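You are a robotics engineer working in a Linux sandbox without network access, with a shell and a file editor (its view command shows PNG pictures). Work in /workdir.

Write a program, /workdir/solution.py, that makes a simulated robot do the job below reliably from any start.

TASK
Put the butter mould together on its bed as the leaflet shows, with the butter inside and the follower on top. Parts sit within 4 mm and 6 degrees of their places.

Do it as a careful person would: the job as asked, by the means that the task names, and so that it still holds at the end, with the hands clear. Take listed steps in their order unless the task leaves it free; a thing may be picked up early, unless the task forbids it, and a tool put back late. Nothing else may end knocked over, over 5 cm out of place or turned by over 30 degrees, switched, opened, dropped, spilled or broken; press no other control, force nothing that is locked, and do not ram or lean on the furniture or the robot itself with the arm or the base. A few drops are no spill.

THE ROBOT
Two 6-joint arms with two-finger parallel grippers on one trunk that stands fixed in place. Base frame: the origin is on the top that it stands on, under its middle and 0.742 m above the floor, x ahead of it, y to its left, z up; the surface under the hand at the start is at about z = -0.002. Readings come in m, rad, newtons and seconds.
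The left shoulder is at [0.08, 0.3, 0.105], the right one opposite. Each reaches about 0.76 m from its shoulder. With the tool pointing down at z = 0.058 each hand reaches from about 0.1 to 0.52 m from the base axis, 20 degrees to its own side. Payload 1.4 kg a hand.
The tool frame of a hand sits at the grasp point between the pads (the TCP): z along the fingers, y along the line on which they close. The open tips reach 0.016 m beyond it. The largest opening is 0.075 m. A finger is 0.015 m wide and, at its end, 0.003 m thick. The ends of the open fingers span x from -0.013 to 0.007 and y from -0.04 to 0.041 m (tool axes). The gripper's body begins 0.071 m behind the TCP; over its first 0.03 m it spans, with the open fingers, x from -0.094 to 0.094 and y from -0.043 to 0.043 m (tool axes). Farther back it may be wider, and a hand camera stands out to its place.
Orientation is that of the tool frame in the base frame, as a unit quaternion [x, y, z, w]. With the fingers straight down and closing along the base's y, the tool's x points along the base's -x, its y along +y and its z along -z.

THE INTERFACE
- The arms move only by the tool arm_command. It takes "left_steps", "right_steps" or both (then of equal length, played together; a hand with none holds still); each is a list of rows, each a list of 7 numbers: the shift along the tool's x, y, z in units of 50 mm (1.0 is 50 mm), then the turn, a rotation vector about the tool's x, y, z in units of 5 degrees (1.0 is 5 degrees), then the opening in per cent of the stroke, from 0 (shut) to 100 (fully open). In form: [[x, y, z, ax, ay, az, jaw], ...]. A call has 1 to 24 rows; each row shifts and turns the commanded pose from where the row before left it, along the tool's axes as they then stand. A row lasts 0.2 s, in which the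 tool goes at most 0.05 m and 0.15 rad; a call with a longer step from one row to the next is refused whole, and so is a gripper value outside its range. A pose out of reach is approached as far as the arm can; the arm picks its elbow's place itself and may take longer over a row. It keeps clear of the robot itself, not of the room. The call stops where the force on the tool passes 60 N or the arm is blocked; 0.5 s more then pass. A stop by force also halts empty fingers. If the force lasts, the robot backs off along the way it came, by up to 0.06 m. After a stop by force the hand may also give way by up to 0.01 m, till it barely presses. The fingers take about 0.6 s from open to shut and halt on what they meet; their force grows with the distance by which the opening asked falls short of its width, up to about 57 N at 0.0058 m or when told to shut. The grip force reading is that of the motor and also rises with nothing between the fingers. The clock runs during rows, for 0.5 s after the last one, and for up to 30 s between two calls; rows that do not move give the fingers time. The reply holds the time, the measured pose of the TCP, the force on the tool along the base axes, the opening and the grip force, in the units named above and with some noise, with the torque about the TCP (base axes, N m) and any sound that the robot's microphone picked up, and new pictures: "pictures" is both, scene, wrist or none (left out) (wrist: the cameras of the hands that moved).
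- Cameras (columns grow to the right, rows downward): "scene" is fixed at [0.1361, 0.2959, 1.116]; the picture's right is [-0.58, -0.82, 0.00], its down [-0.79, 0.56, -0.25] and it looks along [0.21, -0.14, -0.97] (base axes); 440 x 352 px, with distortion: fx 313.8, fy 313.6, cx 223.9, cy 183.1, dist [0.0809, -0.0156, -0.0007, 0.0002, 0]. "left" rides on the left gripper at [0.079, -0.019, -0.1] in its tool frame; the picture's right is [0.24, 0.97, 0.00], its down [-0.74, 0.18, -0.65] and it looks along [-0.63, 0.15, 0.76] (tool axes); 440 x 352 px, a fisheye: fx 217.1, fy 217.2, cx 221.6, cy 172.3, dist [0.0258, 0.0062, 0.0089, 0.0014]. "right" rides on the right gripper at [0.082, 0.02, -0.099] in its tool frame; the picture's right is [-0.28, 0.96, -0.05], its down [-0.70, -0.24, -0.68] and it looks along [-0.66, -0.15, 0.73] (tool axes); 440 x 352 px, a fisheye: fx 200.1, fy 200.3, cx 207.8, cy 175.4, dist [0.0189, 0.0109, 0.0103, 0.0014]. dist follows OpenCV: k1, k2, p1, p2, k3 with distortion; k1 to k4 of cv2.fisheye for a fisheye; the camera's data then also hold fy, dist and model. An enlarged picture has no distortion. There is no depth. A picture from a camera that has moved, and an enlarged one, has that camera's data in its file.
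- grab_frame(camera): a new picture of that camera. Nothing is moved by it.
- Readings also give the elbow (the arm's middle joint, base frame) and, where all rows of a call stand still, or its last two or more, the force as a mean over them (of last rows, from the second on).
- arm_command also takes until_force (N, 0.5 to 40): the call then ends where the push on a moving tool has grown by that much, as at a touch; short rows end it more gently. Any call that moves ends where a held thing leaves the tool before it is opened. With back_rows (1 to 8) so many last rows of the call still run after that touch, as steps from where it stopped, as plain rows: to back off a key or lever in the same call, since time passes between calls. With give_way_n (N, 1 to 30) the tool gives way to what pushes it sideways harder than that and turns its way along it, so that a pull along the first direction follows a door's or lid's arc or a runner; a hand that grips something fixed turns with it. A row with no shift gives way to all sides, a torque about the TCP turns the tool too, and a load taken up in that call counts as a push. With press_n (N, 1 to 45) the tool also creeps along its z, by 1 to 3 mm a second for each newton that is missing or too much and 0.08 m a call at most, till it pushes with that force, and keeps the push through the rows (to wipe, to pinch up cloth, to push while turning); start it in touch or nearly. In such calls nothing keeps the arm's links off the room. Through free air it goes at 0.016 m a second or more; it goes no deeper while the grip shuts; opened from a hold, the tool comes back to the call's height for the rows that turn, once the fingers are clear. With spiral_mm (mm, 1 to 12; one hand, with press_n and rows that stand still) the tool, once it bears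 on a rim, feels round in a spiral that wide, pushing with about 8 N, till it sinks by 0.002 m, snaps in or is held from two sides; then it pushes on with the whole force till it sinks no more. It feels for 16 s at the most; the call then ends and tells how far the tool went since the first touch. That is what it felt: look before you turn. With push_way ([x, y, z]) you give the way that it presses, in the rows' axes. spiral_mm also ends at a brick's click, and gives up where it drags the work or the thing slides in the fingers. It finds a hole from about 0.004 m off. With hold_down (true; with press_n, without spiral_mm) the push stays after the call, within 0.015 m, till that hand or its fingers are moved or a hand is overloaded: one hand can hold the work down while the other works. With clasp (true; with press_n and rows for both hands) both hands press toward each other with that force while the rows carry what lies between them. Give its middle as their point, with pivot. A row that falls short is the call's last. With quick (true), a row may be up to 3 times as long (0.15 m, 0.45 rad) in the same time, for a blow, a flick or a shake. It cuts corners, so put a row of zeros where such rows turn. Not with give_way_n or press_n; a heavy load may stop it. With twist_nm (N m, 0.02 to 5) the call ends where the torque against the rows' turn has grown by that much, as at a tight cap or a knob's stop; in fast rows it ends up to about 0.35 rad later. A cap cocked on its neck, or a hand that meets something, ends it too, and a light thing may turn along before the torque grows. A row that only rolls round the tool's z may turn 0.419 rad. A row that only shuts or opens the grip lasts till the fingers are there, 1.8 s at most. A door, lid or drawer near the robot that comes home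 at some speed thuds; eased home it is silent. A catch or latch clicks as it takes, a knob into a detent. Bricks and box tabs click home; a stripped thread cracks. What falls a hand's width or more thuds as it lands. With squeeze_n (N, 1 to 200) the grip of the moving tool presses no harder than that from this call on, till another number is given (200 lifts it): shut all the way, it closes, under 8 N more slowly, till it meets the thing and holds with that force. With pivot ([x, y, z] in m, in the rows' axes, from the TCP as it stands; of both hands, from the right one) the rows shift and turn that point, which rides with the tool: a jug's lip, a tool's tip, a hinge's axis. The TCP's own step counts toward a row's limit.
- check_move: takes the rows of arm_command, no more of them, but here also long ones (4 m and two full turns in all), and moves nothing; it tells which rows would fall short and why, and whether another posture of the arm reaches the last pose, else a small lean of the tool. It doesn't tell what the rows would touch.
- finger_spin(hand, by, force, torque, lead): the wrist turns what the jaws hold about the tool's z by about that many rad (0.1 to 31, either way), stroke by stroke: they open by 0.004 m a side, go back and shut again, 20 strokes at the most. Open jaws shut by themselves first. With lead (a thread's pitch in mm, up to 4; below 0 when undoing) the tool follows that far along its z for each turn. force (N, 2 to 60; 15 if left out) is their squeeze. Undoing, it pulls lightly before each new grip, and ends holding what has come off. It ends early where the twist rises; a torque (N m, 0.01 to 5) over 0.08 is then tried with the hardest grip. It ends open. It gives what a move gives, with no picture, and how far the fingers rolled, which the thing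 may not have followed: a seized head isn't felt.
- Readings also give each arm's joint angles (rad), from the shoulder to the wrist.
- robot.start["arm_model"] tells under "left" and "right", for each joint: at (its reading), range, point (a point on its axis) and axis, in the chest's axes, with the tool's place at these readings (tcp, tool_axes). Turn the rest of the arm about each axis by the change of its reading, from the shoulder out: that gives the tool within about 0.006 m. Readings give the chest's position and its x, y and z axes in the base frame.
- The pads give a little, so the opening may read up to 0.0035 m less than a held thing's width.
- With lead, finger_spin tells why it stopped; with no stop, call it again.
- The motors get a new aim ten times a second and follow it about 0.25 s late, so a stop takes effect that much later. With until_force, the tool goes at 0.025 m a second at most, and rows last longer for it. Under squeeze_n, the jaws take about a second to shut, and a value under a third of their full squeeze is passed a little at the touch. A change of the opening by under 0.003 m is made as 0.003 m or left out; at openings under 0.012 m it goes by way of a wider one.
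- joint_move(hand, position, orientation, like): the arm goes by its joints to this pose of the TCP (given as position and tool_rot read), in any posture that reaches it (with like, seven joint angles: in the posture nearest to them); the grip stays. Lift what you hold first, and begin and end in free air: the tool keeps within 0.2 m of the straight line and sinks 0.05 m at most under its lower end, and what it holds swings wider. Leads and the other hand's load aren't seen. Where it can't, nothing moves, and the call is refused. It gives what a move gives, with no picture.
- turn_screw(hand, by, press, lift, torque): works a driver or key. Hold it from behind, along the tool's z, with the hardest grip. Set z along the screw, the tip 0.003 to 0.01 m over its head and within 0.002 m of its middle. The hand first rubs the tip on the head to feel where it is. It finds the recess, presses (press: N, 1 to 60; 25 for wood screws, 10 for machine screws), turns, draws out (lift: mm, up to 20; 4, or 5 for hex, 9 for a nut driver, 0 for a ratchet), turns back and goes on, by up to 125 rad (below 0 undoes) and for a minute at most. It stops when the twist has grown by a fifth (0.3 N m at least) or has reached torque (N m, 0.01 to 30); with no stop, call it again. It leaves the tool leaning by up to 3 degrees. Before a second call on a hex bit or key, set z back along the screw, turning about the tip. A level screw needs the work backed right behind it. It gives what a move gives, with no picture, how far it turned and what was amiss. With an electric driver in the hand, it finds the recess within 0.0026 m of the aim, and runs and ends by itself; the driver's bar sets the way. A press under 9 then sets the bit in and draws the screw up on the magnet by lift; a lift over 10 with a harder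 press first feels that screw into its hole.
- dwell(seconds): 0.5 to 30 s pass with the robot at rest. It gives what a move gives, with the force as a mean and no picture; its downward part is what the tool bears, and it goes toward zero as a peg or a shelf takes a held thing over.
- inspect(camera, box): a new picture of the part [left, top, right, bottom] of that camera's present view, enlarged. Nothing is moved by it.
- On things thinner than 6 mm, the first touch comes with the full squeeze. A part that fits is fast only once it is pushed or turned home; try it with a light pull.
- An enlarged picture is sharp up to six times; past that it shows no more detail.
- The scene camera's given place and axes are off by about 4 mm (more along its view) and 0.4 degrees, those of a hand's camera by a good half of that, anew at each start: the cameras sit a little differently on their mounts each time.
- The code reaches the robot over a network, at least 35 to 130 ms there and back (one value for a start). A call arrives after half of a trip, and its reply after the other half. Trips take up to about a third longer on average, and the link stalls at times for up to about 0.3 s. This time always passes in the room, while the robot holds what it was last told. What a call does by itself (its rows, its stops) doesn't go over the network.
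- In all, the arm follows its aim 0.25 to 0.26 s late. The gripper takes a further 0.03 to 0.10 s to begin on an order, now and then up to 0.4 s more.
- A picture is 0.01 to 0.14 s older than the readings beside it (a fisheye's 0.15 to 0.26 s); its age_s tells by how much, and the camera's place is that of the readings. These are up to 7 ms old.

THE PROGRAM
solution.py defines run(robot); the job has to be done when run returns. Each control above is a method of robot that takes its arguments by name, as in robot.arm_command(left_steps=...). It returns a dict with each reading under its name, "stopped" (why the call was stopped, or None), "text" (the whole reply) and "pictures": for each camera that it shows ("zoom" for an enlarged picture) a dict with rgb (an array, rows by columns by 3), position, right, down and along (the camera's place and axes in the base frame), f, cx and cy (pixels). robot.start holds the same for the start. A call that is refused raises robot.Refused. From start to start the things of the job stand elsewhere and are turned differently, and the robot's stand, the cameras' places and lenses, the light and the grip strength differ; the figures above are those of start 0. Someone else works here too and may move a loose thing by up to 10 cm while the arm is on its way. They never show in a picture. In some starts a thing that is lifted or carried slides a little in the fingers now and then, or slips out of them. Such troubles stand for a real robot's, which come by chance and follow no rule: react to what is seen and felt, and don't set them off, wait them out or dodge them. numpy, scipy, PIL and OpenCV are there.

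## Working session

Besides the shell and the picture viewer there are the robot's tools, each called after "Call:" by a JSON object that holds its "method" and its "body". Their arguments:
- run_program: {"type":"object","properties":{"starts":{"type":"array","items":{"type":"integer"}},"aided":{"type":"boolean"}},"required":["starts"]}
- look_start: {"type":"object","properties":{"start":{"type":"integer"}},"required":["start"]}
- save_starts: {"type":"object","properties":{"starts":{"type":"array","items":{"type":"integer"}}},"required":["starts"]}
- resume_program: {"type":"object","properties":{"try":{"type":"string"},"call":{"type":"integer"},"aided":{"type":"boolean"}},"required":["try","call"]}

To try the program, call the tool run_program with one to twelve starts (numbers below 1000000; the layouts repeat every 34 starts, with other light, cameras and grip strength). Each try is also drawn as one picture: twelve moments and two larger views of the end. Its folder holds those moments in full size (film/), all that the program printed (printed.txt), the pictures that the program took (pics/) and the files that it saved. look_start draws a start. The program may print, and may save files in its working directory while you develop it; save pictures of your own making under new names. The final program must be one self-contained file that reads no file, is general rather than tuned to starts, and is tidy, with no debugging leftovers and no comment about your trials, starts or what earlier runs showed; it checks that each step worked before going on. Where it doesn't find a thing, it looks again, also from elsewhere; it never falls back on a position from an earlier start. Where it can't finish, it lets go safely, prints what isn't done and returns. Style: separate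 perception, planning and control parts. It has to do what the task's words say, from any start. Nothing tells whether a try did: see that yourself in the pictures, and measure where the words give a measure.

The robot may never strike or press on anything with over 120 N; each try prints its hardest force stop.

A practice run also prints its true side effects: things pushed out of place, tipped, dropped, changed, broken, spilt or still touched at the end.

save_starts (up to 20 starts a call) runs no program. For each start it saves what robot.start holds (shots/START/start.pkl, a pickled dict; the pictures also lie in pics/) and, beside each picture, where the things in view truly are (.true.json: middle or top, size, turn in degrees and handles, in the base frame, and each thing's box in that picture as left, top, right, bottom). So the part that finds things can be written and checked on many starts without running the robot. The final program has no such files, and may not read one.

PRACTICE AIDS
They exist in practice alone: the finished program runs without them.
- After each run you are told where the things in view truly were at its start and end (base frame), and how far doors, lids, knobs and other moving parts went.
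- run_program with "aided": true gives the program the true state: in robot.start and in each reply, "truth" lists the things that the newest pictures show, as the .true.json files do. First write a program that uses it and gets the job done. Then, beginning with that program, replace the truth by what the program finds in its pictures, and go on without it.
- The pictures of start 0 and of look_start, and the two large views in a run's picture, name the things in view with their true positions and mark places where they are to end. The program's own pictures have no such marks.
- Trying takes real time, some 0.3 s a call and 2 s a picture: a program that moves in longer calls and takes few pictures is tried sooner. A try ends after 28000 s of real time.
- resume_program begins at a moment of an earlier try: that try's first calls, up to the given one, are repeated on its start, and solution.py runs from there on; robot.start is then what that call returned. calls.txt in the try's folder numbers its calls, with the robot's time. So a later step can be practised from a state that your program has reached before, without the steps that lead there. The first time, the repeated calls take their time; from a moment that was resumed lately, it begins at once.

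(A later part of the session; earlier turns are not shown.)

```bash
cd /workdir && cat src/a_head.py src/c_kit.py src/i_control.py
```

```text
"""Assembles the butter mould: sides, ends, tie bars, pins, butter, follower.

The file has five parts: geometry and models, perception, planning, control, and the job itself.
Poses are 4x4 matrices, lengths are metres and angles radians unless a name says otherwise.
"""
import contextlib
import functools
import itertools

import cv2
import numpy as np
from scipy import ndimage, optimize
from scipy.spatial import ConvexHull
from scipy.spatial.distance import cdist
from scipy.spatial.transform import Rotation

cv2.setNumThreads(1)

MM = 0.001
DEG = np.pi / 180
UP = np.array([0.0, 0.0, 1.0])
HANDS = ("left", "right")


class Trouble(Exception):
    """A step did not work."""


MISHAPS = (Trouble, ValueError, IndexError, ArithmeticError, cv2.error)     # a picture may also defeat the arithmetic


# ======================================================================================
# Geometry
# ======================================================================================

def norm(v):
    return np.sqrt(np.einsum("...i,...i->...", v, v))


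def unit(v):
    v = np.asarray(v, float)
    return v / np.maximum(norm(v), 1e-12)[..., None]


def in_batches(function, size, *arrays):
    """Applies a function to so many rows of the arrays at a time, which spares memory."""
    return np.concatenate([function(*(array[first:first + size] for array in arrays))
                           for first in range(0, max(len(arrays[0]), 1), size)])


def wrap(angle):
    return (angle + np.pi) % (2 * np.pi) - np.pi


def pose(rotation=None, position=(0, 0, 0)):
    out = np.eye(4)
    if rotation is not None:
        out[:3, :3] = rotation
    out[:3, 3] = position
    return out


def shift(x=0.0, y=0.0, z=0.0):
    return pose(None, (x, y, z))


def turn(x=0.0, y=0.0, z=0.0):
    return pose(cv2.Rodrigues(np.array([x, y, z], float))[0])


def inverse(t):
    out = np.zeros_like(t)
    back = np.swapaxes(t[..., :3, :3], -1, -2)
    out[..., :3, :3] = back
    out[..., :3, 3] = -np.einsum("...ij,...j->...i", back, t[..., :3, 3])
    out[..., 3, 3] = 1
    return out


def apply(t, points):
    return np.asarray(points, float) @ t[:3, :3].T + t[:3, 3]


def rotvec(rotation):
    return Rotation.from_matrix(rotation[..., :3, :3]).as_rotvec()


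def nudged(t, twist):
    """The pose shifted by twist[:3] and turned by twist[3:] in its own axes."""
    return t @ shift(*twist[:3]) @ turn(*twist[3:])


def twist_between(a, b):
    """The twist for which nudged(a, twist) is b."""
    step = inverse(a) @ b
    return np.concatenate([step[..., :3, 3], rotvec(step)], axis=-1)


def size_of(twist, lever=0.12):
    """The larger of a twist's shift and of how far it turns the end of a lever."""
    return max(norm(twist[:3]), lever * norm(twist[3:]))


def blend(a, b, share):
    return nudged(a, twist_between(a, b) * share)


def carry(t):
    """The matrix that turns a twist of the pose t into the same motion of the frame it is given in."""
    out = np.zeros((6, 6))
    out[:3, :3] = out[3:, 3:] = t[:3, :3]
    out[:3, 3:] = np.cross(t[:3, 3], t[:3, :3].T).T
    return out


def heading(t):
    return np.arctan2(t[1, 0], t[0, 0])


def lean(t):
    """The angle between the pose's z axis and the vertical."""
    return np.arccos(np.clip(t[2, 2], -1, 1))


def axis_turns(axis, angles):
    """Rotation matrices about the x (0), y (1) or z (2) axis."""
    i, j = (axis + 1) % 3, (axis + 2) % 3
    out = np.zeros(np.shape(angles) + (3, 3))
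    out[..., axis, axis] = 1
    out[..., i, i] = out[..., j, j] = np.cos(angles)
    out[..., j, i] = np.sin(angles)
    out[..., i, j] = -np.sin(angles)
    return out


class Kinematics:
    """One arm. Its joints are swing, shoulder, elbow, wrist pitch, wrist yaw and roll."""

    SHOULDER_OUT, SHOULDER_HEIGHT = 0.02, 0.105
    UPPER, FORE, FORE_BEND, WRIST = 0.264, 0.25224, 0.24017, 0.074
    TOOL = np.array([0.0441, 0.0, 0.16625])
    LOW = np.array([-2.58, -1.535, 0.30, -1.535, -1.535, -2.059])
    HIGH = np.array([2.58, 2.059, 3.05, 1.535, 1.535, 2.059])

    def __init__(self, hand):
        self.side = 1 if hand == "left" else -1
        self.foot = np.array([0.06, 0.3 * self.side, 0.0])
        self.offsets = np.zeros(6)      # from the joints' readings to their true angles

    def limits(self):
        """The lowest and highest readings; the true angles have to keep within the joints' ranges as well."""
        return self.LOW - np.minimum(self.offsets, 0), self.HIGH - np.maximum(self.offsets, 0)

    def chain(self, q):
        """Shoulder, elbow, wrist pitch and wrist yaw points, and the tool pose."""
        q = np.asarray(q, float)
        out = np.stack([np.cos(q[..., 0]), np.sin(q[..., 0]), 0 * q[..., 0]], -1)
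        points = [self.foot + self.SHOULDER_OUT * out + self.SHOULDER_HEIGHT * UP]
        pitch = q[..., 1] + q[..., 2] + q[..., 3]
        links = ((self.UPPER, q[..., 1]), (self.FORE, q[..., 1] + q[..., 2] - self.FORE_BEND), (self.WRIST, pitch))
        for length, angle in links:
            points.append(points[-1] + length * (np.sin(angle)[..., None] * out + np.cos(angle)[..., None] * UP))
        tool = np.zeros(q.shape[:-1] + (4, 4))
        tool[..., :3, :3] = (axis_turns(2, q[..., 0]) @ axis_turns(1, pitch)
                             @ axis_turns(0, q[..., 4]) @ axis_turns(2, q[..., 5]))
        tool[..., :3, 3] = points[-1] + tool[..., :3, :3] @ self.TOOL
        tool[..., 3, 3] = 1
        return np.stack(points, -2), tool

    def forward(self, q):
        return self.chain(q)[1]

    def jacobian(self, q):
        """The tool's twist for a turn of each joint, as columns."""
        return twist_between(self.forward(q), self.forward(q + 1e-5 * np.eye(6))).T / 1e-5

    def solve(self, tool):
        """Joint angles for tool poses; margin() tells whether the arm can take them."""
        wrist = tool[..., :3, 3] - tool[..., :3, :3] @ self.TOOL - self.foot
        swing = np.arctan2(wrist[..., 1], wrist[..., 0])
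        r = axis_turns(2, -swing) @ tool[..., :3, :3]
        pitch = np.arctan2(r[..., 0, 2], r[..., 2, 2]) % (2 * np.pi)
        yaw = -np.arcsin(np.clip(r[..., 1, 2], -1, 1))
        roll = np.arctan2(r[..., 1, 0], r[..., 1, 1])
        out = norm(wrist[..., :2]) - self.SHOULDER_OUT - self.WRIST * np.sin(pitch)
        up = wrist[..., 2] - self.SHOULDER_HEIGHT - self.WRIST * np.cos(pitch)
        cosine = (out ** 2 + up ** 2 - self.UPPER ** 2 - self.FORE ** 2) / (2 * self.UPPER * self.FORE)
        bend = np.arccos(np.clip(cosine, -1, 1)) - np.maximum(cosine - 1, 0)
        shoulder = np.arctan2(out, up) - np.arctan2(self.FORE * np.sin(bend), self.UPPER + self.FORE * np.cos(bend))
        elbow = bend + self.FORE_BEND
        return np.stack([swing, shoulder, elbow, pitch - shoulder - elbow, yaw, roll], -1)

    def margin(self, q):
        """The angle left to the nearest joint limit; negative where out of reach."""
        low, high = self.limits()
        return np.minimum(q - low, high - q).min(-1)


class Kit:
    """The mould's parts at one scale, and where they belong on the bed and in the holder.

    The bed's frame has its origin in the middle of the mould's floor, x along the grooves and
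    y toward the pin holes. A part's origin is in the middle of its underside; a bar's lies under
    its head, with x toward the tip, and a pin's in its head, with z away from the tip.
    """

    MASSES = dict(side=0.14, end=0.03, bar=0.03, pin=0.05, butter=0.22, follower=0.08, block=0.08)

    def __init__(self, scale):
        self.scale, self.mm = scale, scale * MM
        spacings = dict(bed=2, holder=3, side=1.5, end=1.5, bar=1, pin=0.7, butter=2, follower=1.5, block=2)
        self.shapes = {kind: getattr(self, kind)(Shape(scale, spacing)) for kind, spacing in spacings.items()}
        self.pinched_butter = self.butter(Shape(scale, 2), 50.7)
        self.pinched_butter.hue = self.shapes["butter"].hue

    def at(self, x=0.0, y=0.0, z=0.0, degrees=0.0):
        return shift(x * self.mm, y * self.mm, z * self.mm) @ turn(z=degrees * DEG)

    def body(self, kind, local=None, parent=None):
        return Body(kind, self.shapes[kind], local, parent)

    @staticmethod
    def bed(shape):
        plate = [about(0, 269.6), (-75, 80), (-22, 0)]
        shape.box(plate, WALNUT, [[about(0, 211.6), about(y, 17.2), (-8, 1)] for y in (-37, 37)])
        bolts = list(itertools.product((-122, 122), (-60, 65)))
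        for x, y in bolts:
            shape.solid([(x + 5.6 * np.sin(a), y + 5.6 * np.cos(a), z)
                         for a in np.arange(6) * np.pi / 3 for z in (0, 4)], WHITE)
        for x in (-82, 82):
            shape.hole(x, 55, 0, 5.25)
        return shape.finish(plate, *[[about(x, 12), about(y, 12), (0, 4)] for x, y in bolts])

    @staticmethod
    def holder(shape):
        plate = [about(0, 236), about(0, 156), (0, 18)]
        shape.box(plate, TEAK)
        return shape.finish(plate)

    @staticmethod
    def side(shape):
        board = [about(0, 210), about(0, 16), (0, 66)]
        mortises = [[about(x, 19.8), (-9, 9), (29.6, 44)] for x in (-82, 82)]
        dados = [[about(x, 13.4), (2, 9), (-1, 67)] for x in (-58, 58)]
        shape.box(board, MAPLE, mortises + dados)
        return shape.finish(board)

    @staticmethod
    def end(shape):
        board = [about(0, 68.4), about(0, 12), (0, 58)]
        shape.rounded_box(board, 1.3, MAPLE)
        return shape.finish(board)

    @staticmethod
    def bar(shape):
        head, shaft = [about(0, 24), about(0, 26), (0, 24)], [(12, 121), about(0, 17.9), (0, 12)]
        shape.rounded_box(head, 2.0, TEAK)
        shape.solid(list(itertools.product(*shaft)) + list(itertools.product([127], about(0, 12.4), (2.4, 9.6))), TEAK)
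        shape.hole(113, 0, 12, 4.1)
        return shape.finish(head, [(12, 127), about(0, 18), (0, 12)])

    @staticmethod
    def pin(shape):
        shape.turned([(-8, 9), (6, 9), (8, 7)], BRASS, rings=[0, 1, 2])
        shape.turned([(-52, 2), (-46, 3.5), (-8, 3.5)], BRASS, rings=[0])
        return shape.finish([about(0, 17), about(0, 17), (-8, 8)], [about(0, 7), about(0, 7), (-52, -8)])

    @staticmethod
    def butter(shape, width=53):
        pat = [about(0, 98), about(0, width), (0, 46)]
        shape.rounded_box(pat, 5.0, BUTTER)
        return shape.finish(pat)

    @staticmethod
    def follower(shape):
        plate = [about(0, 100.8), about(0, 55.8), (0, 18)]
        shape.rounded_box(plate, 2.0, BEECH)
        shape.turned([(18, 10.5), (41, 10.5)], BEECH)
        shape.turned([(41, 13), (43, 15), (51, 15), (53, 13)], BEECH, rings=[1, 2])
        return shape.finish(plate, [about(0, 28), about(0, 28), (18, 53)])

    @staticmethod
    def block(shape):
        block = [about(0, 90), about(0, 44), about(0, 32)]
        shape.box(block, TEAK)
        return shape.finish(block)

    def in_holder(self):
        return [("side", self.at(0, 6, 5)), ("side", self.at(0, 56, 5)),
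                ("end", self.at(-55, -56, 5)), ("end", self.at(55, -56, 5))]

    def seats(self):
        """Where the parts belong on the bed, in the leaflet's order."""
        return dict(side=[self.at(0, -37, -8), self.at(0, 37, -8, 180)],
                    end=[self.at(x, 0, 0, 90) for x in (-58, 58)],
                    bar=[self.at(x, -57.5, 21.6, 90) for x in (-82, 82)],
                    pin=[self.at(x, 55.3, 41.6) for x in (-82, 82)],
                    butter=[self.at()], follower=[self.at(z=46)])

    def flips(self, kind):
        """The four half turns, none included, that leave a part's bounding box as it is."""
        middle = shift(*self.shapes[kind].centre)
        return middle @ np.array([turn(*np.pi * axis) for axis in np.eye(4, 3)[::-1]]) @ inverse(middle)

    def symmetries(self, kind):
        if kind == "pin":
            return np.array([turn(z=k * np.pi / 12) for k in range(24)])
        return self.flips(kind)[:dict(side=1, bar=1, block=1, follower=2).get(kind, 4)]

    def lying(self, kind, x=0.0, y=0.0):
        """A thing turned by so many degrees about its x axis and then the y axis, resting on a level top."""
        turned, shape = turn(y=y * DEG) @ turn(x=x * DEG), self.shapes[kind]
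        return shift(*-apply(turned, shape.centre)[:2], -apply(turned, shape.corners)[:, 2].min()) @ turned

    def rests(self, kind, fallen=False):
        """The ways in which a thing is laid out, the usual one first, and those in which it may land."""
        laid = dict(pin=[(0, -82.5), (180, 0), (0, -110), (0, -62)], block=[(0, 0), (90, 0), (0, 90)]).get(kind, [(0, 0)])
        landed = dict(side=[(90, 0), (-90, 0)], end=[(90, 0), (0, 90)], bar=[(90, 2), (-90, 2), (180, 6)],
                      butter=[(90, 0), (0, 90)], follower=[(90, 0), (111, 0), (180, 0)]).get(kind, [])
        return [self.lying(kind, *degrees) for degrees in laid + landed * fallen]


def leaflet(scale, foot):
    """A card that leans back, toward the y of its foot's pose, with the room for its prop behind it."""
    shape = Shape(scale, 6)
    shape.box([about(0, 420), (0, 2), (0, 306)], WHITE)
    return Body("leaflet", shape.finish([about(0, 424), (0, 110), (0, 308)]), foot @ turn(x=-30 * DEG))


def robot_shape(*boxes, guards=()):
    """Guards are boxes that hide nothing from a camera, but that hands and parts have to keep out of."""
    shape = Shape()
    for spans in boxes:
        shape.box(spans, ROBOT, edges=False)
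    return shape.finish(*boxes, *guards)


class Figure:
    """The bulk of one arm: solids that hide things from a camera, and balls that keep it off them."""

    FINGER = np.array([(16, -3, 7, 3), (-15, -29, 10, 7.5), (-37, -49, 12, 17), (-48, -66, 13, 22),
                       (-54, -90, 13, 24), (-71, -92, 13, 24)], float)     # z, least x, most x, thickness
    FINGER_EDGES = np.array([[(-1.4, -0.05, 15.8), (-5, -0.3, 13), (-16.1, -0.35, 0), (-33.9, 0.8, -20), (-48.9, 1.8, -37)],
                             [(6.2, 0.3, 15.9), (8.5, 2.0, 12), (7.7, 4.55, 0), (8.3, 7.1, -15), (8.1, 13.8, -30)]])
    PALM = robot_shape([(-100, 12), (-45, 45), (-92, -62)], [(-75, -13), (-31, 31), (-200, -92)])
    LINKS = [robot_shape([(-33, 33), (-38, 38), (-35, 295)]),
             robot_shape([(-92, -28), (-32, 32), (0, 280)], [(-92, 38), (-48, 48), (-38, 75)]),
             robot_shape([(-92, 36), (-38, 38), (-112, 35)])]
    CAMERA = robot_shape([(-16, 16), (-16, 16), (-20, 14)])

    def __init__(self, hand, mount):
        self.kin, self.mount = Kinematics(hand), mount
        self.fingers = {sign: self.finger(sign) for sign in (-1, 1)}
        self.gloves = {sign: self.glove(sign) for sign in (-1, 1)}
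        self.stalk = Shape()
        ends = np.array([(-20, 0, -120), mount[:3, 3] / MM - (0, 0, 5)])
        self.stalk.solid([end + (0, y, z) for end in ends for y in (-7, 7) for z in (-7, 7)], ROBOT, False)
        self.stalk.finish()

    @classmethod
    def finger(cls, sign):
        """The part of a finger by whose outline its own camera finds its place."""
        shape, edges = Shape(1.0, 1.0), cls.FINGER_EDGES * (1, sign, 1)
        shape.line(*edges[:, 0])
        for i in range(edges.shape[1] - 1):
            inner, outer = edges[:, i:i + 2]
            shape.solid([*inner, *outer, *(outer * (1, 0.1, 1))], ROBOT, False)
            shape.line(*inner)
            shape.line(*outer)
        return shape.finish()

    @classmethod
    def glove(cls, sign):
        shape = Shape()
        for upper, lower in zip(cls.FINGER, cls.FINGER[1:]):
            shape.solid([(x, sign * y, z + 0.5) for z, x0, x1, thick in (upper, lower)
                         for x in (x0 - 1, x1) for y in (-0.4, thick + 0.5)], ROBOT, False)
        return shape.finish()

    def link_poses(self, q):
        q = np.asarray(q, float)
        points = self.kin.chain(q)[0]
        out = np.zeros(q.shape[:-1] + (3, 4, 4))
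        out[..., :3, :3] = axis_turns(2, q[..., :1]) @ axis_turns(1, np.cumsum(q[..., 1:4], -1))
        out[..., :3, 3], out[..., 3, 3] = points[..., [0, 1, 3], :], 1
        return out

    def hand_balls(self, opening):
        """Centres (tool frame) and radii of balls that cover the hand, with some room to spare."""
        balls = []
        for z in (14.5, 10, 4, -4, -14, -26, -38, -50, -62):
            x0, x1, thick = (np.interp(-z, -self.FINGER[:, 0], self.FINGER[:, i]) for i in (1, 2, 3))
            r = thick / 2
            for x in np.linspace(x0 + r, x1 - r, int((x1 - x0) / max(thick, 9)) + 1):
                balls += [(x, sign * (opening / MM / 2 + r), z, r + (15 - z) * 0.07) for sign in (-1, 1)]
        balls += [(x, y, -80, 22) for x in (-84, -44, -4) for y in (-29, 0, 29)]
        balls += [(-50, 0, -112, 45), (-44, 0, -140, 40), (-44, 0, -170, 45)]
        camera = self.mount[:3, 3] / MM
        balls += [(*camera, 25), (*(0.65 * camera + (-7, 0, -45)), 14), (*(0.35 * camera + (-13, 0, -80)), 14)]
        return np.array(balls) * MM

    def arm_balls(self, q):
        """Centres (world) and radii of balls that cover upper arm, forearm and wrist."""
        local = np.array([(0, 0, 70, 45), (0, 0, 135, 42), (0, 0, 200, 42), (1, 0, 0, 58), (1, -55, 40, 55),
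                          (1, -60, 110, 42), (1, -60, 175, 42), (2, 0, -74, 50), (2, -55, -55, 48), (2, -60, 0, 50)])
        poses = self.link_poses(q)[..., local[:, 0], :3, :]
        centres = poses[..., 3] + (poses[..., 0] * local[:, 1:2] + poses[..., 2] * local[:, 2:3]) * MM
        return centres, local[:, 3] * MM


def robot_stand():
    """The arms' feet and the mast between them."""
    foot = robot_shape([(-44, 44), (-107, 107), (-20, -3)], *[[(-x, x), (-y, y), (0, 75)] for x, y in ((37, 20), (30, 30), (20, 37))],
                       *[[(-x, x + 12), (-y, y), (72, 138)] for x, y in ((40, 28), (30, 40), (18, 48))],
                       guards=[[(-36, 36), (-100, 100), (-10, 53)]])
    mast = robot_shape(*[[(-x, x), (-y, y), (-10, 70)] for x, y in ((50, 18), (38, 38), (18, 50))], [(-40, 28), (-28, 28), (0, 130)])
    pole = robot_shape([(-22, 22), (-22, 22), (0, 750)])
    return [Body("robot", foot, shift(*Kinematics(hand).foot)) for hand in HANDS] + [
        Body("robot", mast), Body("robot", pole, shift(z=0.08) @ turn(y=-16 * DEG))]


# ======================================================================================
# Control
# ======================================================================================

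def strides(start, goal, length, angle):
    """Poses that lead evenly to the goal, in steps of at most this length and angle."""
    step = twist_between(start, goal)
    count = int(max(norm(step[:3]) / length, norm(step[3:]) / angle)) + 1
    return [blend(start, goal, k / count) for k in range(1, count)] + [goal]


class Arm:
    """Moves one arm. The soft joints stop short of their aim, so the aim is set ahead by a lead."""

    ROW_UNITS = np.array([0.05] * 3 + [5 * DEG] * 3)
    MOST_LEAD = np.array([6 * MM, 6 * MM, 8 * MM] + [1.5 * DEG] * 3)
    STIFFNESS = np.array([80, 80, 80, 10, 10, 10])      # N m for a radian, of each joint
    FRICTION = np.array([0.2, 0.42, 0.33, 0.22, 0.25, 0.21]) * DEG      # how far short of its aim a joint stops
    JAW_STIFFNESS = 6.5 / MM
    PAD_GIVE = (0, 2.8, 4.6, 8.7, 20), np.array([0, 1.4, 2.1, 3.1, 4]) * MM     # on butter, under so many newtons

    def __init__(self, robot, limb, limbs):
        self.robot, self.limb, self.limbs = robot, limb, limbs
        self.aim, self.jaw = limb.stance.read, 100.0
        self.rebase()

    def braced(self, q):
        """The aims with which the joints bear the held part in these postures."""
        if not self.limb.held:
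            return q
        heights = self.limb.kin.forward(q[..., None, :] + 1e-4 * np.eye(7, 6))[..., 2, :] @ self.limb.held.local[:, 3]
        return q + 9.81 * self.limb.load * (heights[..., :6] - heights[..., 6:]) / 1e-4 / self.STIFFNESS

    def rebase(self):
        """Counts from where the tool has come to rest."""
        self.target, self.lead = self.limb.stance.read, np.zeros(6)

    def aim_for(self, q, coming_from):
        """The aim with which the free arm comes to rest in a posture."""
        return self.limb.kin.forward(self.braced(q) + self.FRICTION * np.tanh((q - coming_from) / (0.15 * DEG)))

    def settle(self, before):
        """Makes good the drift of the robot's own record of the aim, after a free move from the given aim."""
        self.rebase()
        likely = self.aim_for(*self.limb.kin.solve(np.array([self.target, self.target @ inverse(self.aim) @ before])))
        self.aim = blend(self.aim, likely, np.clip(size_of(twist_between(self.aim, likely)) / (5 * MM), 0.5, 1))

    def play(self, aims, **options):
        kin = self.limb.kin
        aims = [aim if aim is self.aim else kin.forward(np.clip(kin.solve(aim), *kin.limits())) for aim in aims]
        aims = [aim for a, b in zip([self.aim] + aims, aims) for aim in strides(a, b, 0.048, 0.148)]
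        for first in range(0, len(aims), 24):
            some = np.array([self.aim, *aims[first:first + 24]])
            steps = twist_between(some[:-1], some[1:]).round(9) / self.ROW_UNITS
            self.send([[*map(float, step), self.jaw] for step in steps], some[-1], **options)

    def send(self, rows, aim, **options):
        """Has the robot run rows that end at the given aim."""
        try:
            reply = self.robot.arm_command(**{self.limb.hand + "_steps": rows}, **options)
        except self.robot.Refused as refusal:
            self.rebase()
            raise Trouble(str(refusal))
        for limb in self.limbs.values():
            limb.update(reply)
        fault = reply["stopped"] or "out of reach" in reply["text"] and "a pose was out of reach"
        self.aim = self.limb.reading(reply) if fault else aim
        if reply["stopped"] or size_of(twist_between(self.aim, aim)) > 12 * MM:
            self.rebase()
            raise Trouble(fault)

    def sweep(self, postures, pace=1.0):
        """Runs through joint readings, with a soft start and end."""
        kin = self.limb.kin
        poses = kin.forward(np.clip(self.braced(postures), *kin.limits()))
        poses[0] = self.aim
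        steps = twist_between(poses[:-1], poses[1:])
        clock = np.append(0, np.cumsum(np.maximum(norm(steps[:, :3]) / 0.04, norm(steps[:, 3:]) / 0.14) + 1e-9)) / pace
        count = int(clock[-1]) + 3
        speeds = np.minimum(np.minimum(np.arange(count) + 1, count - np.arange(count)), 3)
        places = np.interp(np.cumsum(speeds) / speeds.sum() * clock[-1], clock, np.arange(len(poses))) - 1e-9
        aims = [blend(poses[int(at)], poses[int(at) + 1], at % 1) for at in places]
        self.play(aims + aims[-1:])
        debug("swept", self.limb.hand, len(aims), md(twist_between(self.aim, self.limb.stance.read)))
        self.settle(aims[-3])

    def visit(self, postures):
        """Goes straight from one joint reading to the next."""
        stops = [self.limb.kin.solve(self.limb.stance.read)] + postures
        self.sweep(np.concatenate([np.linspace(a, b, 30) for a, b in zip(stops, stops[1:])]))

    def travel(self, path, pace=1.0):
        """Follows a planned path of true postures."""
        limb, kin = self.limb, self.limb.kin
        knots = np.linspace(0, len(path) - 1, 7).astype(int)
        offsets = kin.solve(np.array([limb.stance.read, *map(limb.reading_for, kin.forward(path[knots[1:]]))])) - path[knots]
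        self.sweep(path + np.transpose([np.interp(np.arange(len(path)), knots, column) for column in offsets.T]), pace)

    def miss(self):
        """From the reading to the target, along and about the world's axes."""
        read = self.limb.stance.read
        return np.append(self.target[:3, 3] - read[:3, 3], rotvec(self.target @ inverse(read)))

    def steer(self, target, tries, within, speed=0.008):
        self.target, miss = target, np.zeros(6)
        for _ in range(tries):
            plain = self.aim_for(*self.limb.kin.solve(np.array([target, self.limb.stance.read])))
            aim = pose(turn(*self.lead[3:])[:3, :3] @ plain[:3, :3], plain[:3, 3] + self.lead[:3])
            self.play(strides(self.aim, aim, speed, 8 * speed) + [aim])
            before, miss = miss, self.miss()
            gain = 0.35 if before[:3] @ miss[:3] < 0 else np.clip(size_of(miss) / (3.5 * MM), 0.35, 1)
            self.lead = np.clip(self.lead + gain * miss, -self.MOST_LEAD, self.MOST_LEAD)
            debug("steer", md(miss), md(self.lead))
            if size_of(miss) < within:
                break

    def glide(self, tool, within=np.inf):
        """Goes straight to a true pose through free air."""
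        self.steer(self.limb.reading_for(tool), 5, within, 0.012)
        debug("glide", md(self.miss()), md(self.lead), REC.last[self.limb.hand + "_wrist_force"])
        if norm(self.miss()[:3]) > within + 7 * MM:
            raise Trouble("the %s hand is held up" % self.limb.hand)

    def ease(self, tool, stride=0.008):
        """Leads the tool to a true pose through light touches; False where something stops it."""
        start, goal = self.target, self.limb.reading_for(tool)
        way = goal[:3, 3] - start[:3, 3]
        count = int(norm(way) / stride) + 1
        for k in range(1, count + 1):
            self.steer(blend(start, goal, k / count), 3 if k == count else 1, 1.0 * MM, 0.005)
            debug("ease", k, count, md(self.miss()), md(self.lead), REC.last[self.limb.hand + "_wrist_force"])
            if norm(self.miss()[:3]) > 5.5 * MM and not self.wiggle():
                return False
        return True

    def wiggle(self):
        """Rocks the tool while it goes on pushing; True if that has freed it."""
        way, aim = unit(self.miss()[:3]), self.aim
        rocks = []
        for k in range(14):
            size = np.sin(np.pi * (k + 1) / 14)
            aside, about = (np.sin(k * rate + np.arange(3) * 2.1) * size for rate in (1.1, 0.75))
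            rocks.append(shift(*np.cross(way, aside) * 6 * MM) @ aim @ turn(*about * 1.5 * DEG))
        self.play(rocks)
        debug("wiggle", md(self.miss()), REC.last[self.limb.hand + "_wrist_force"])
        return norm(self.miss()[:3]) < 4 * MM

    def relax(self):
        """Takes the push off whatever the tool touches."""
        self.lead = np.zeros(6)
        self.steer(self.limb.stance.read, 1, np.inf)

    def open(self, width, **options):
        jaw = float(np.clip(100 * width / WIDEST, 0, 100))
        if abs(jaw - self.jaw) > 1:
            self.jaw = jaw
            self.play([self.aim], **options)

    def shut(self, squeeze):
        self.jaw = 0.0
        self.play([self.aim] * 3, squeeze_n=squeeze)
        self.await_fingers()

    def pinch(self, width, force):
        """Grips butter of at most this width with up to this force.

        Told to shut, the jaws would go in steps of 3 mm, which is too coarse. So they touch it ever deeper, from
        an open start each time, and are told to shut only to keep their grip. As they overdo any closing that
        is still due when they touch, each order is at once followed by a wider one, too near to be carried out.
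        """
        span, wanted = width + 4 * MM, 3.3
        for _ in range(10):
            start, depth = self.notch(span), np.interp(wanted, *self.PAD_GIVE) + wanted / self.JAW_STIFFNESS
            goal = start - np.floor((start - width + depth) / MM) * MM
            opening, felt = self.feel(goal + np.array([0.25, 1.45, 1.45]) * MM, 4)
            debug("pinch", width / MM, (width - goal) / MM, opening / MM, felt)
            width, wanted = opening + np.interp(felt, *self.PAD_GIVE), force
            if felt > force - 1.5:
                break
            with contextlib.suppress(Trouble):
                self.relax()
        self.shut(float(max(felt - 2.3, 1)))

    def notch(self, width):
        """Opens the jaws to about this width, and finds their setting more finely than it can be read.

        They travel in whole millimetres, so each order for a half shows on which side of a guess they stand.
        """
        setting = self.feel([width] * 2, 2)[0]
        for step, doubt in ((3.5, 0.16), (-3.5, 0.08), (3.5, 0.04)):
            setting += step * MM
            setting += np.sign(self.feel([setting] * 2, 1)[0] - setting) * (0.5 - doubt) * MM
        return setting

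    def feel(self, widths, readings):
        """Sends the jaws to some openings in turn; gives the opening that they reach and their force."""
        jaws = [float(min(100 * width / WIDEST, 100)) for width in widths]
        self.jaw = jaws[-1]
        with contextlib.suppress(Trouble):      # the robot may take a faint touch for a slip
            self.send([[0.0] * 6 + [jaw] for jaw in jaws], self.aim, squeeze_n=200)
        replies = [self.robot.dwell(seconds=0.5) for _ in range(readings)]
        return np.mean([[reply[self.limb.hand + name] for name in ("_grip_width", "_finger_force")] for reply in replies], axis=0)

    def await_fingers(self):
        for _ in range(8):
            before = self.limb.stance.opening
            self.play([self.aim])
            if before - self.limb.stance.opening < MM:
                break
        debug("shut", self.limb.stance.opening / MM, REC.last[self.limb.hand + "_finger_force"])
```

```bash
cd /workdir && sed -n 1,300p src/f_scene.py
```

```text
class Stance(Frame):
    """The true tool pose of an arm at one reading, with the camera and the solids that ride on it."""

    def __init__(self, limb, read, opening):
        super().__init__()
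        self.limb, self.read, self.opening, self.load = limb, read, opening, limb.load
        self.expect()
        figure = limb.figure
        self.camera = Frame(figure.mount, self)
        links = inverse(self.local) @ figure.link_poses(figure.kin.solve(self.local))
        self.solids = [Body("robot", shape, shift(y=sign * opening / 2), self) for sign, shape in figure.gloves.items()]
        self.solids += [Body("robot", shape, where, self) for shape, where in zip([figure.PALM, *figure.LINKS], [None, *links])]
        self.bracket = [Body("robot", figure.CAMERA, None, self.camera), Body("robot", figure.stalk, None, self)]

    def expect(self):
        """Goes back to the pose that is to be expected from what the other stances have shown."""
        self.limb.calibration.forget(self)
        error, self.doubt = self.limb.calibration.error(self.read, self.load)
        self.local = nudged(self.read, error)


class Limb:
    """What is known of one arm."""

    def __init__(self, hand, start):
        self.hand, self.held, self.load, self.width, self.stance = hand, None, 0.0, 0.0, None
        self.figure = Figure(hand, inverse(self.reading(start)) @ Picture.placed(start["pictures"][hand]))
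        self.kin, self.calibration = self.figure.kin, Calibration(self.figure.kin)
        self.setbacks = []      # the postures in which steps have failed
        self.update(start)

    def reading(self, reply):
        return pose(Rotation.from_quat(reply[self.hand + "_tool_rot"]).as_matrix(), reply[self.hand + "_position"])

    def update(self, reply):
        read, opening, old = self.reading(reply), reply[self.hand + "_grip_width"], self.stance
        if not old or abs(opening - old.opening) > MM or norm(twist_between(old.read, read) * (1, 1, 1, 0.07, 0.07, 0.07)) > 0.4 * MM:
            self.stance = Stance(self, read, opening)
        if self.held:
            self.held.parent = self.stance

    @property
    def tool(self):
        return self.stance.local

    @property
    def posture(self):
        return self.kin.solve(self.tool)

    @property
    def cargo(self):
        """Points of the held part in the tool's frame."""
        return apply(self.held.local, dots(self.held.shape)) if self.held else None

    def take(self, part):
        part.attach(self.stance)
        self.held, self.load, self.width = part, Kit.MASSES[part.kind] * (part.shape.mm / MM) ** 3, self.stance.opening

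    def still_holds(self):
        return self.stance.opening > max(0.35 * self.width, 2.5 * MM)

    def let_go(self):
        if self.held:
            self.held.attach(None)
        self.held, self.load = None, 0.0

    def reading_for(self, tool):
        """What the motors will read when the tool is truly at this pose."""
        read = tool
        for _ in range(3):
            read = tool @ inverse(nudged(np.eye(4), self.calibration.error(read, self.load)[0]))
        return read


class Cameras:
    """Takes pictures and gives each its place."""

    def __init__(self, robot, limbs):
        self.robot, self.limbs, self.stand = robot, limbs, robot_stand()
        self.fixed = Frame(Picture.placed(robot.start["pictures"]["scene"]))
        self.fixed.doubt = spread((3, 3, 6), 0.35)
        self.lenses = {name: Picture(data, None) for name, data in robot.start["pictures"].items()}

    def frame(self, name):
        return self.fixed if name == "scene" else self.limbs[name].stance.camera

    def solids(self, name):
        return self.stand + [solid for limb in self.limbs.values()
                             for solid in limb.stance.solids + limb.stance.bracket * (limb.hand != name)]

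    def lens(self, name):
        """A picture that serves to tell where things would show."""
        self.lenses[name].frame = self.frame(name)
        return self.lenses[name]

    def whole(self, name):
        return Picture(self.robot.grab_frame(camera=name)["pictures"][name], self.frame(name), self.solids(name))

    def part(self, name, low, high):
        size = self.lenses[name].size
        box = [int(v) for v in (*np.clip(low, 0, size - 30), *np.clip(high, 30, size))]
        try:
            return Picture(self.robot.inspect(camera=name, box=box)["pictures"]["zoom"], self.frame(name), self.solids(name))
        except self.robot.Refused:
            debug("REFUSED", name, box)
            return self.whole(name)

    def close_up(self, name, points):
        pixels = self.lens(name).project(points)
        middle, half = (pixels.min(0) + pixels.max(0)) / 2, np.clip(np.ptp(pixels, axis=0) / 2 + 8, 32, 110)
        return self.part(name, middle - half, middle + half)

    def close_ups(self, points):
        """A close-up from each camera that has some of the points in sight."""
        pictures = []
        for name in self.lenses:
            lens = self.lens(name)
            shown = lens.shows(lens.project(points))
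            if (shown & (cast(self.solids(name), lens.eye, points - lens.eye)[0] < 1)).mean() > 0.15:
                pictures.append(self.close_up(name, points[shown]))
        return pictures

    def mosaic(self, name, points, zoom=3):
        """The whole view, enlarged, and pieced together from sharp parts where it shows the points."""
        data = self.robot.grab_frame(camera=name)["pictures"][name]
        lens, rgb = self.lens(name), cv2.resize(data["rgb"], None, fx=zoom, fy=zoom, interpolation=cv2.INTER_CUBIC)
        pixels = lens.project(points)
        pixels = np.vstack([pixels[lens.shows(pixels)], lens.middle])
        low, high = np.maximum(pixels.min(0) - 8, 0), np.minimum(pixels.max(0) + 8, lens.size)
        counts = np.ceil((high - low) * zoom / lens.size).astype(int)
        for cell in np.ndindex(*counts):
            a, b = (np.rint(low + (high - low) * (np.array(cell) + k) / counts).astype(int) for k in (0, 1))
            if ((pixels >= a) & (pixels < b)).all(1).sum() < 4:
                continue
            tile = self.part(name, a - 3, b + 3)
            grid = np.stack(np.meshgrid(np.arange(a[0], b[0]), np.arange(a[1], b[1])), -1)
            source = cv2.resize(tile.project(lens.eye + lens.rays(grid)), None, fx=zoom, fy=zoom)
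            blurred, sharp = rgb[a[1] * zoom:b[1] * zoom, a[0] * zoom:b[0] * zoom], sample(tile.rgb, source)
            good = tile.shows(source) & np.kron(lens.shows(grid), np.ones((zoom, zoom), bool))
            if good.any():
                blurred[good] = np.clip(sharp[good] * (blurred[good].mean(0) / (sharp[good].mean(0) + 0.01)), 0, 255)
        larger = {key: data[key] * zoom for key in ("f", "fy", "cx", "cy") if key in data}
        return Picture(dict(data, rgb=rgb, **larger), self.frame(name), self.solids(name))

    def measure_mount(self, name):
        """Finds a hand camera's true place from where it sees its own fingers."""
        stance, figure = self.limbs[name].stance, self.limbs[name].figure
        fingers = [Body("finger", shape, shift(y=sign * stance.opening / 2), stance) for sign, shape in figure.fingers.items()]
        picture = self.close_up(name, np.concatenate([apply(finger.world, finger.shape.corners) for finger in fingers]))
        picture.robot = []
        fit = Fit([picture], fingers, [], {stance.camera: spread((1.5, 1.5, 3), 0.12)}).search().refine()
        if fit.support()[0] < 0.35:
            fit.undo()
        figure.mount = stance.camera.local


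def level_doubt(body, shifts, turns):
    """The covariance of a body's pose from deviations of its middle along and about the world's axes."""
    into = carry(inverse(body.world) @ shift(*body.centre))
    return into @ spread(shifts, turns) @ into.T


def area(centre, radius, level):
    """A grid of points on and above a round patch of the table."""
    steps = np.linspace(-radius, radius, 27)
    return np.array([(centre[0] + x, centre[1] + y, level + z)
                     for x in steps for y in steps for z in (0, 0.06) if np.hypot(x, y) <= radius])


class Scene:
    """Where everything is. The world frame is the base frame, pinned to the bolted-down bed."""

    WORK_MIDDLE, WORK_RADIUS = np.array([0.33, 0.0]), 0.62
    CELL = 0.01
    LOOSE = ("butter", "follower", "block", "bar", "bar", "pin", "pin")

    def __init__(self, cameras):
        self.cameras, self.level = cameras, -0.004
        self.kit, self.bed, self.holder, self.bodies = Kit(1.0), None, None, []
        self.cells = np.stack(np.meshgrid(np.arange(-10, 90), np.arange(-70, 70)), -1) * self.CELL
        self.bare = np.zeros(self.cells.shape[:2], np.float32)
        self.interest = np.zeros(self.bare.shape)       # how likely it is that something missing lies there
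        self.region = np.zeros(self.bare.shape)         # the same before any look
        self.lost, self.facings, self.random = [], {}, np.random.default_rng(0)

    def of_kind(self, kind):
        return [body for body in self.bodies if body.kind == kind]

    def top_view(self, picture, centre=WORK_MIDDLE, radius=WORK_RADIUS):
        return TopView(picture, self.level, np.maximum(centre[:2] - radius, (-0.12, -1)), centre[:2] + radius)

    def is_bare(self, points):
        """Tells for each point whether a camera has seen the bare table under it."""
        return sample(self.bare, (points[..., :2] - self.cells[0, 0]) / self.CELL) > 0.6

    def sight_bed(self, picture):
        """The pose, as seen in one picture, of a bed of standard size."""
        bed, best = self.kit.body("bed"), (0.3, None, None)
        for _, guess in self.top_view(picture).guesses([bed], [], 4):
            for degrees in (0, 180):
                bed.local = guess @ self.kit.at(degrees=degrees)
                sight = np.append(apply(inverse(bed.local), picture.eye), (0, 0, 0)) * 0.045
                fit = Fit([picture], [bed], [], {bed: spread(6, (2, 2, 4)) + np.outer(sight, sight)})
                support, count = fit.search(1000).search().refine().support()
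                if count > 150 and support > best[0]:
                    best = support, bed.local, fit.covariance(bed)
        return best

    def find_bed(self, pictures):
        """Finds the bed's place and the kit's size, and by the bed the cameras' true places."""
        sights = [(picture, *self.sight_bed(picture)) for picture in pictures]
        sights = sorted([sight for sight in sights if sight[2] is not None], key=lambda sight: -sight[1])
        if not sights:
            return False
        first = sights[0][2]
        sights = [sight for sight in sights if norm(twist_between(first, sight[2]) * (5, 5, 0, 5, 5, 5)) < 1]

        def placed(values):
            return shift(*values[:2], values[2] + 22 * MM * values[4]) @ turn(z=values[3])

        def scaled(picture, seen, scale):
            return pose(seen[:3, :3], picture.eye + scale * (seen[:3, 3] - picture.eye))

        def misfit(values):
            out = [(values[2] - self.level) / 0.005, (values[4] - 1) / 0.05]
            for picture, _, seen, doubt in sights:
                mover = picture.mover
                into = carry(inverse(seen) @ mover.world)
                root = np.linalg.cholesky(into @ mover.doubt @ into.T + 4 * doubt)
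                out += list(np.linalg.solve(root, twist_between(placed(values), scaled(picture, seen, values[4]))))
            return out

        values = optimize.least_squares(misfit, [*first[:2, 3], self.level, heading(first), 1.0], loss="soft_l1", f_scale=2).x
        self.level, self.kit = values[2], Kit(values[4])
        self.bed = self.kit.body("bed", placed(values))
        self.bodies.append(self.bed)
        away = (self.cells - values[:2]) @ self.bed.local[:2, :2] - (0, 0.04)
        self.interest, self.region = (np.exp(-((away / size) ** 4).sum(-1)) for size in ((0.48, 0.3), (0.55, 0.36)))
        self.region *= self.region > 0.15
        for picture, _, seen, _ in sights:
            self.register(picture, self.bed.local @ inverse(scaled(picture, seen, values[4])) @ picture.mover.local)
        return True

    def aim(self, picture, marks, guess=None):
        """A camera's place as known things show it, and the doubt of its expected place, which is larger if that is far off."""
        mover, options = picture.mover, []
        guess = mover.local if guess is None else guess
        if isinstance(mover, Stance):
            mover.expect()
        for doubt in (mover.doubt, 3 * mover.doubt + spread(4, 0.5)) if marks else ():
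            fit = Fit([picture], marks, self.bodies, {mover: 2 * doubt})
            mover.local = guess
            support = fit.resume().search(1200).search().refine().support()[0]
            options.append((support if options else max(support + 0.05, 0.33), mover.local, doubt))
            anchored = self.bed in marks and fit.support(self.bed)[1] > 60
            fit.undo()
            if not anchored:
                break
        debug("aim", *[(option[0], md(twist_between(mover.local, option[1]))) for option in options if option[0] >= options[0][0]])
        return max(options, key=lambda option: option[0], default=(0, mover.local, mover.doubt))[1:]

    def register(self, picture, guess=None):
        """Corrects a camera's place by the things whose places are known."""
        mover, (guess, doubt) = picture.mover, self.aim(picture, self.marks(), guess)
        fit = Fit([picture], self.marks(), self.bodies, {mover: doubt})
        mover.local = guess
        support, count = fit.resume().refine().support()
        if support < 0.25 or count < 60:
            fit.undo()
            return False
        self.trust(fit, mover)
        return True

    def marks(self):
        return [body for body in self.bodies if body.kind != "leaflet" and not isinstance(body.parent, Stance)]

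    @staticmethod
    def trust(fit, mover):
        mover.doubt = fit.covariance(mover)
        if isinstance(mover, Stance):
            index = fit.frames.index(mover)
            mover.limb.calibration.learn(mover, fit.first[index], fit.priors[index])

    def find_holder(self, pictures):
        holder = self.kit.body("holder")
        boards = [self.kit.body(kind, where, holder) for kind, where in self.kit.in_holder()]
        guesses = [(*guess, [picture]) for picture in pictures
                   for guess in self.top_view(picture, self.bed.centre, 0.55).guesses([holder] + boards, self.bodies, 8)]
        if self.weigh([holder] + boards, [guess[1:] for guess in guesses if guess[0] > 0.3], pictures):
            self.holder = holder
            for board in boards:
                board.attach(None)
                board.doubt = spread((2, 1.5, 1), (1, 0.5, 1))

    def find_leaflet(self, pictures):
        """Breeds places, headings and sizes of the card till it is white inside and not white around."""
        across, along = np.array([-40, -14, -5, 5, 14, 40, 110]), np.linspace(-0.9, 0.9, 7)
        spots = [(sign * (210 - d), 153 + 153 * t, d) for sign in (-1, 1) for d in across for t in along]
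```

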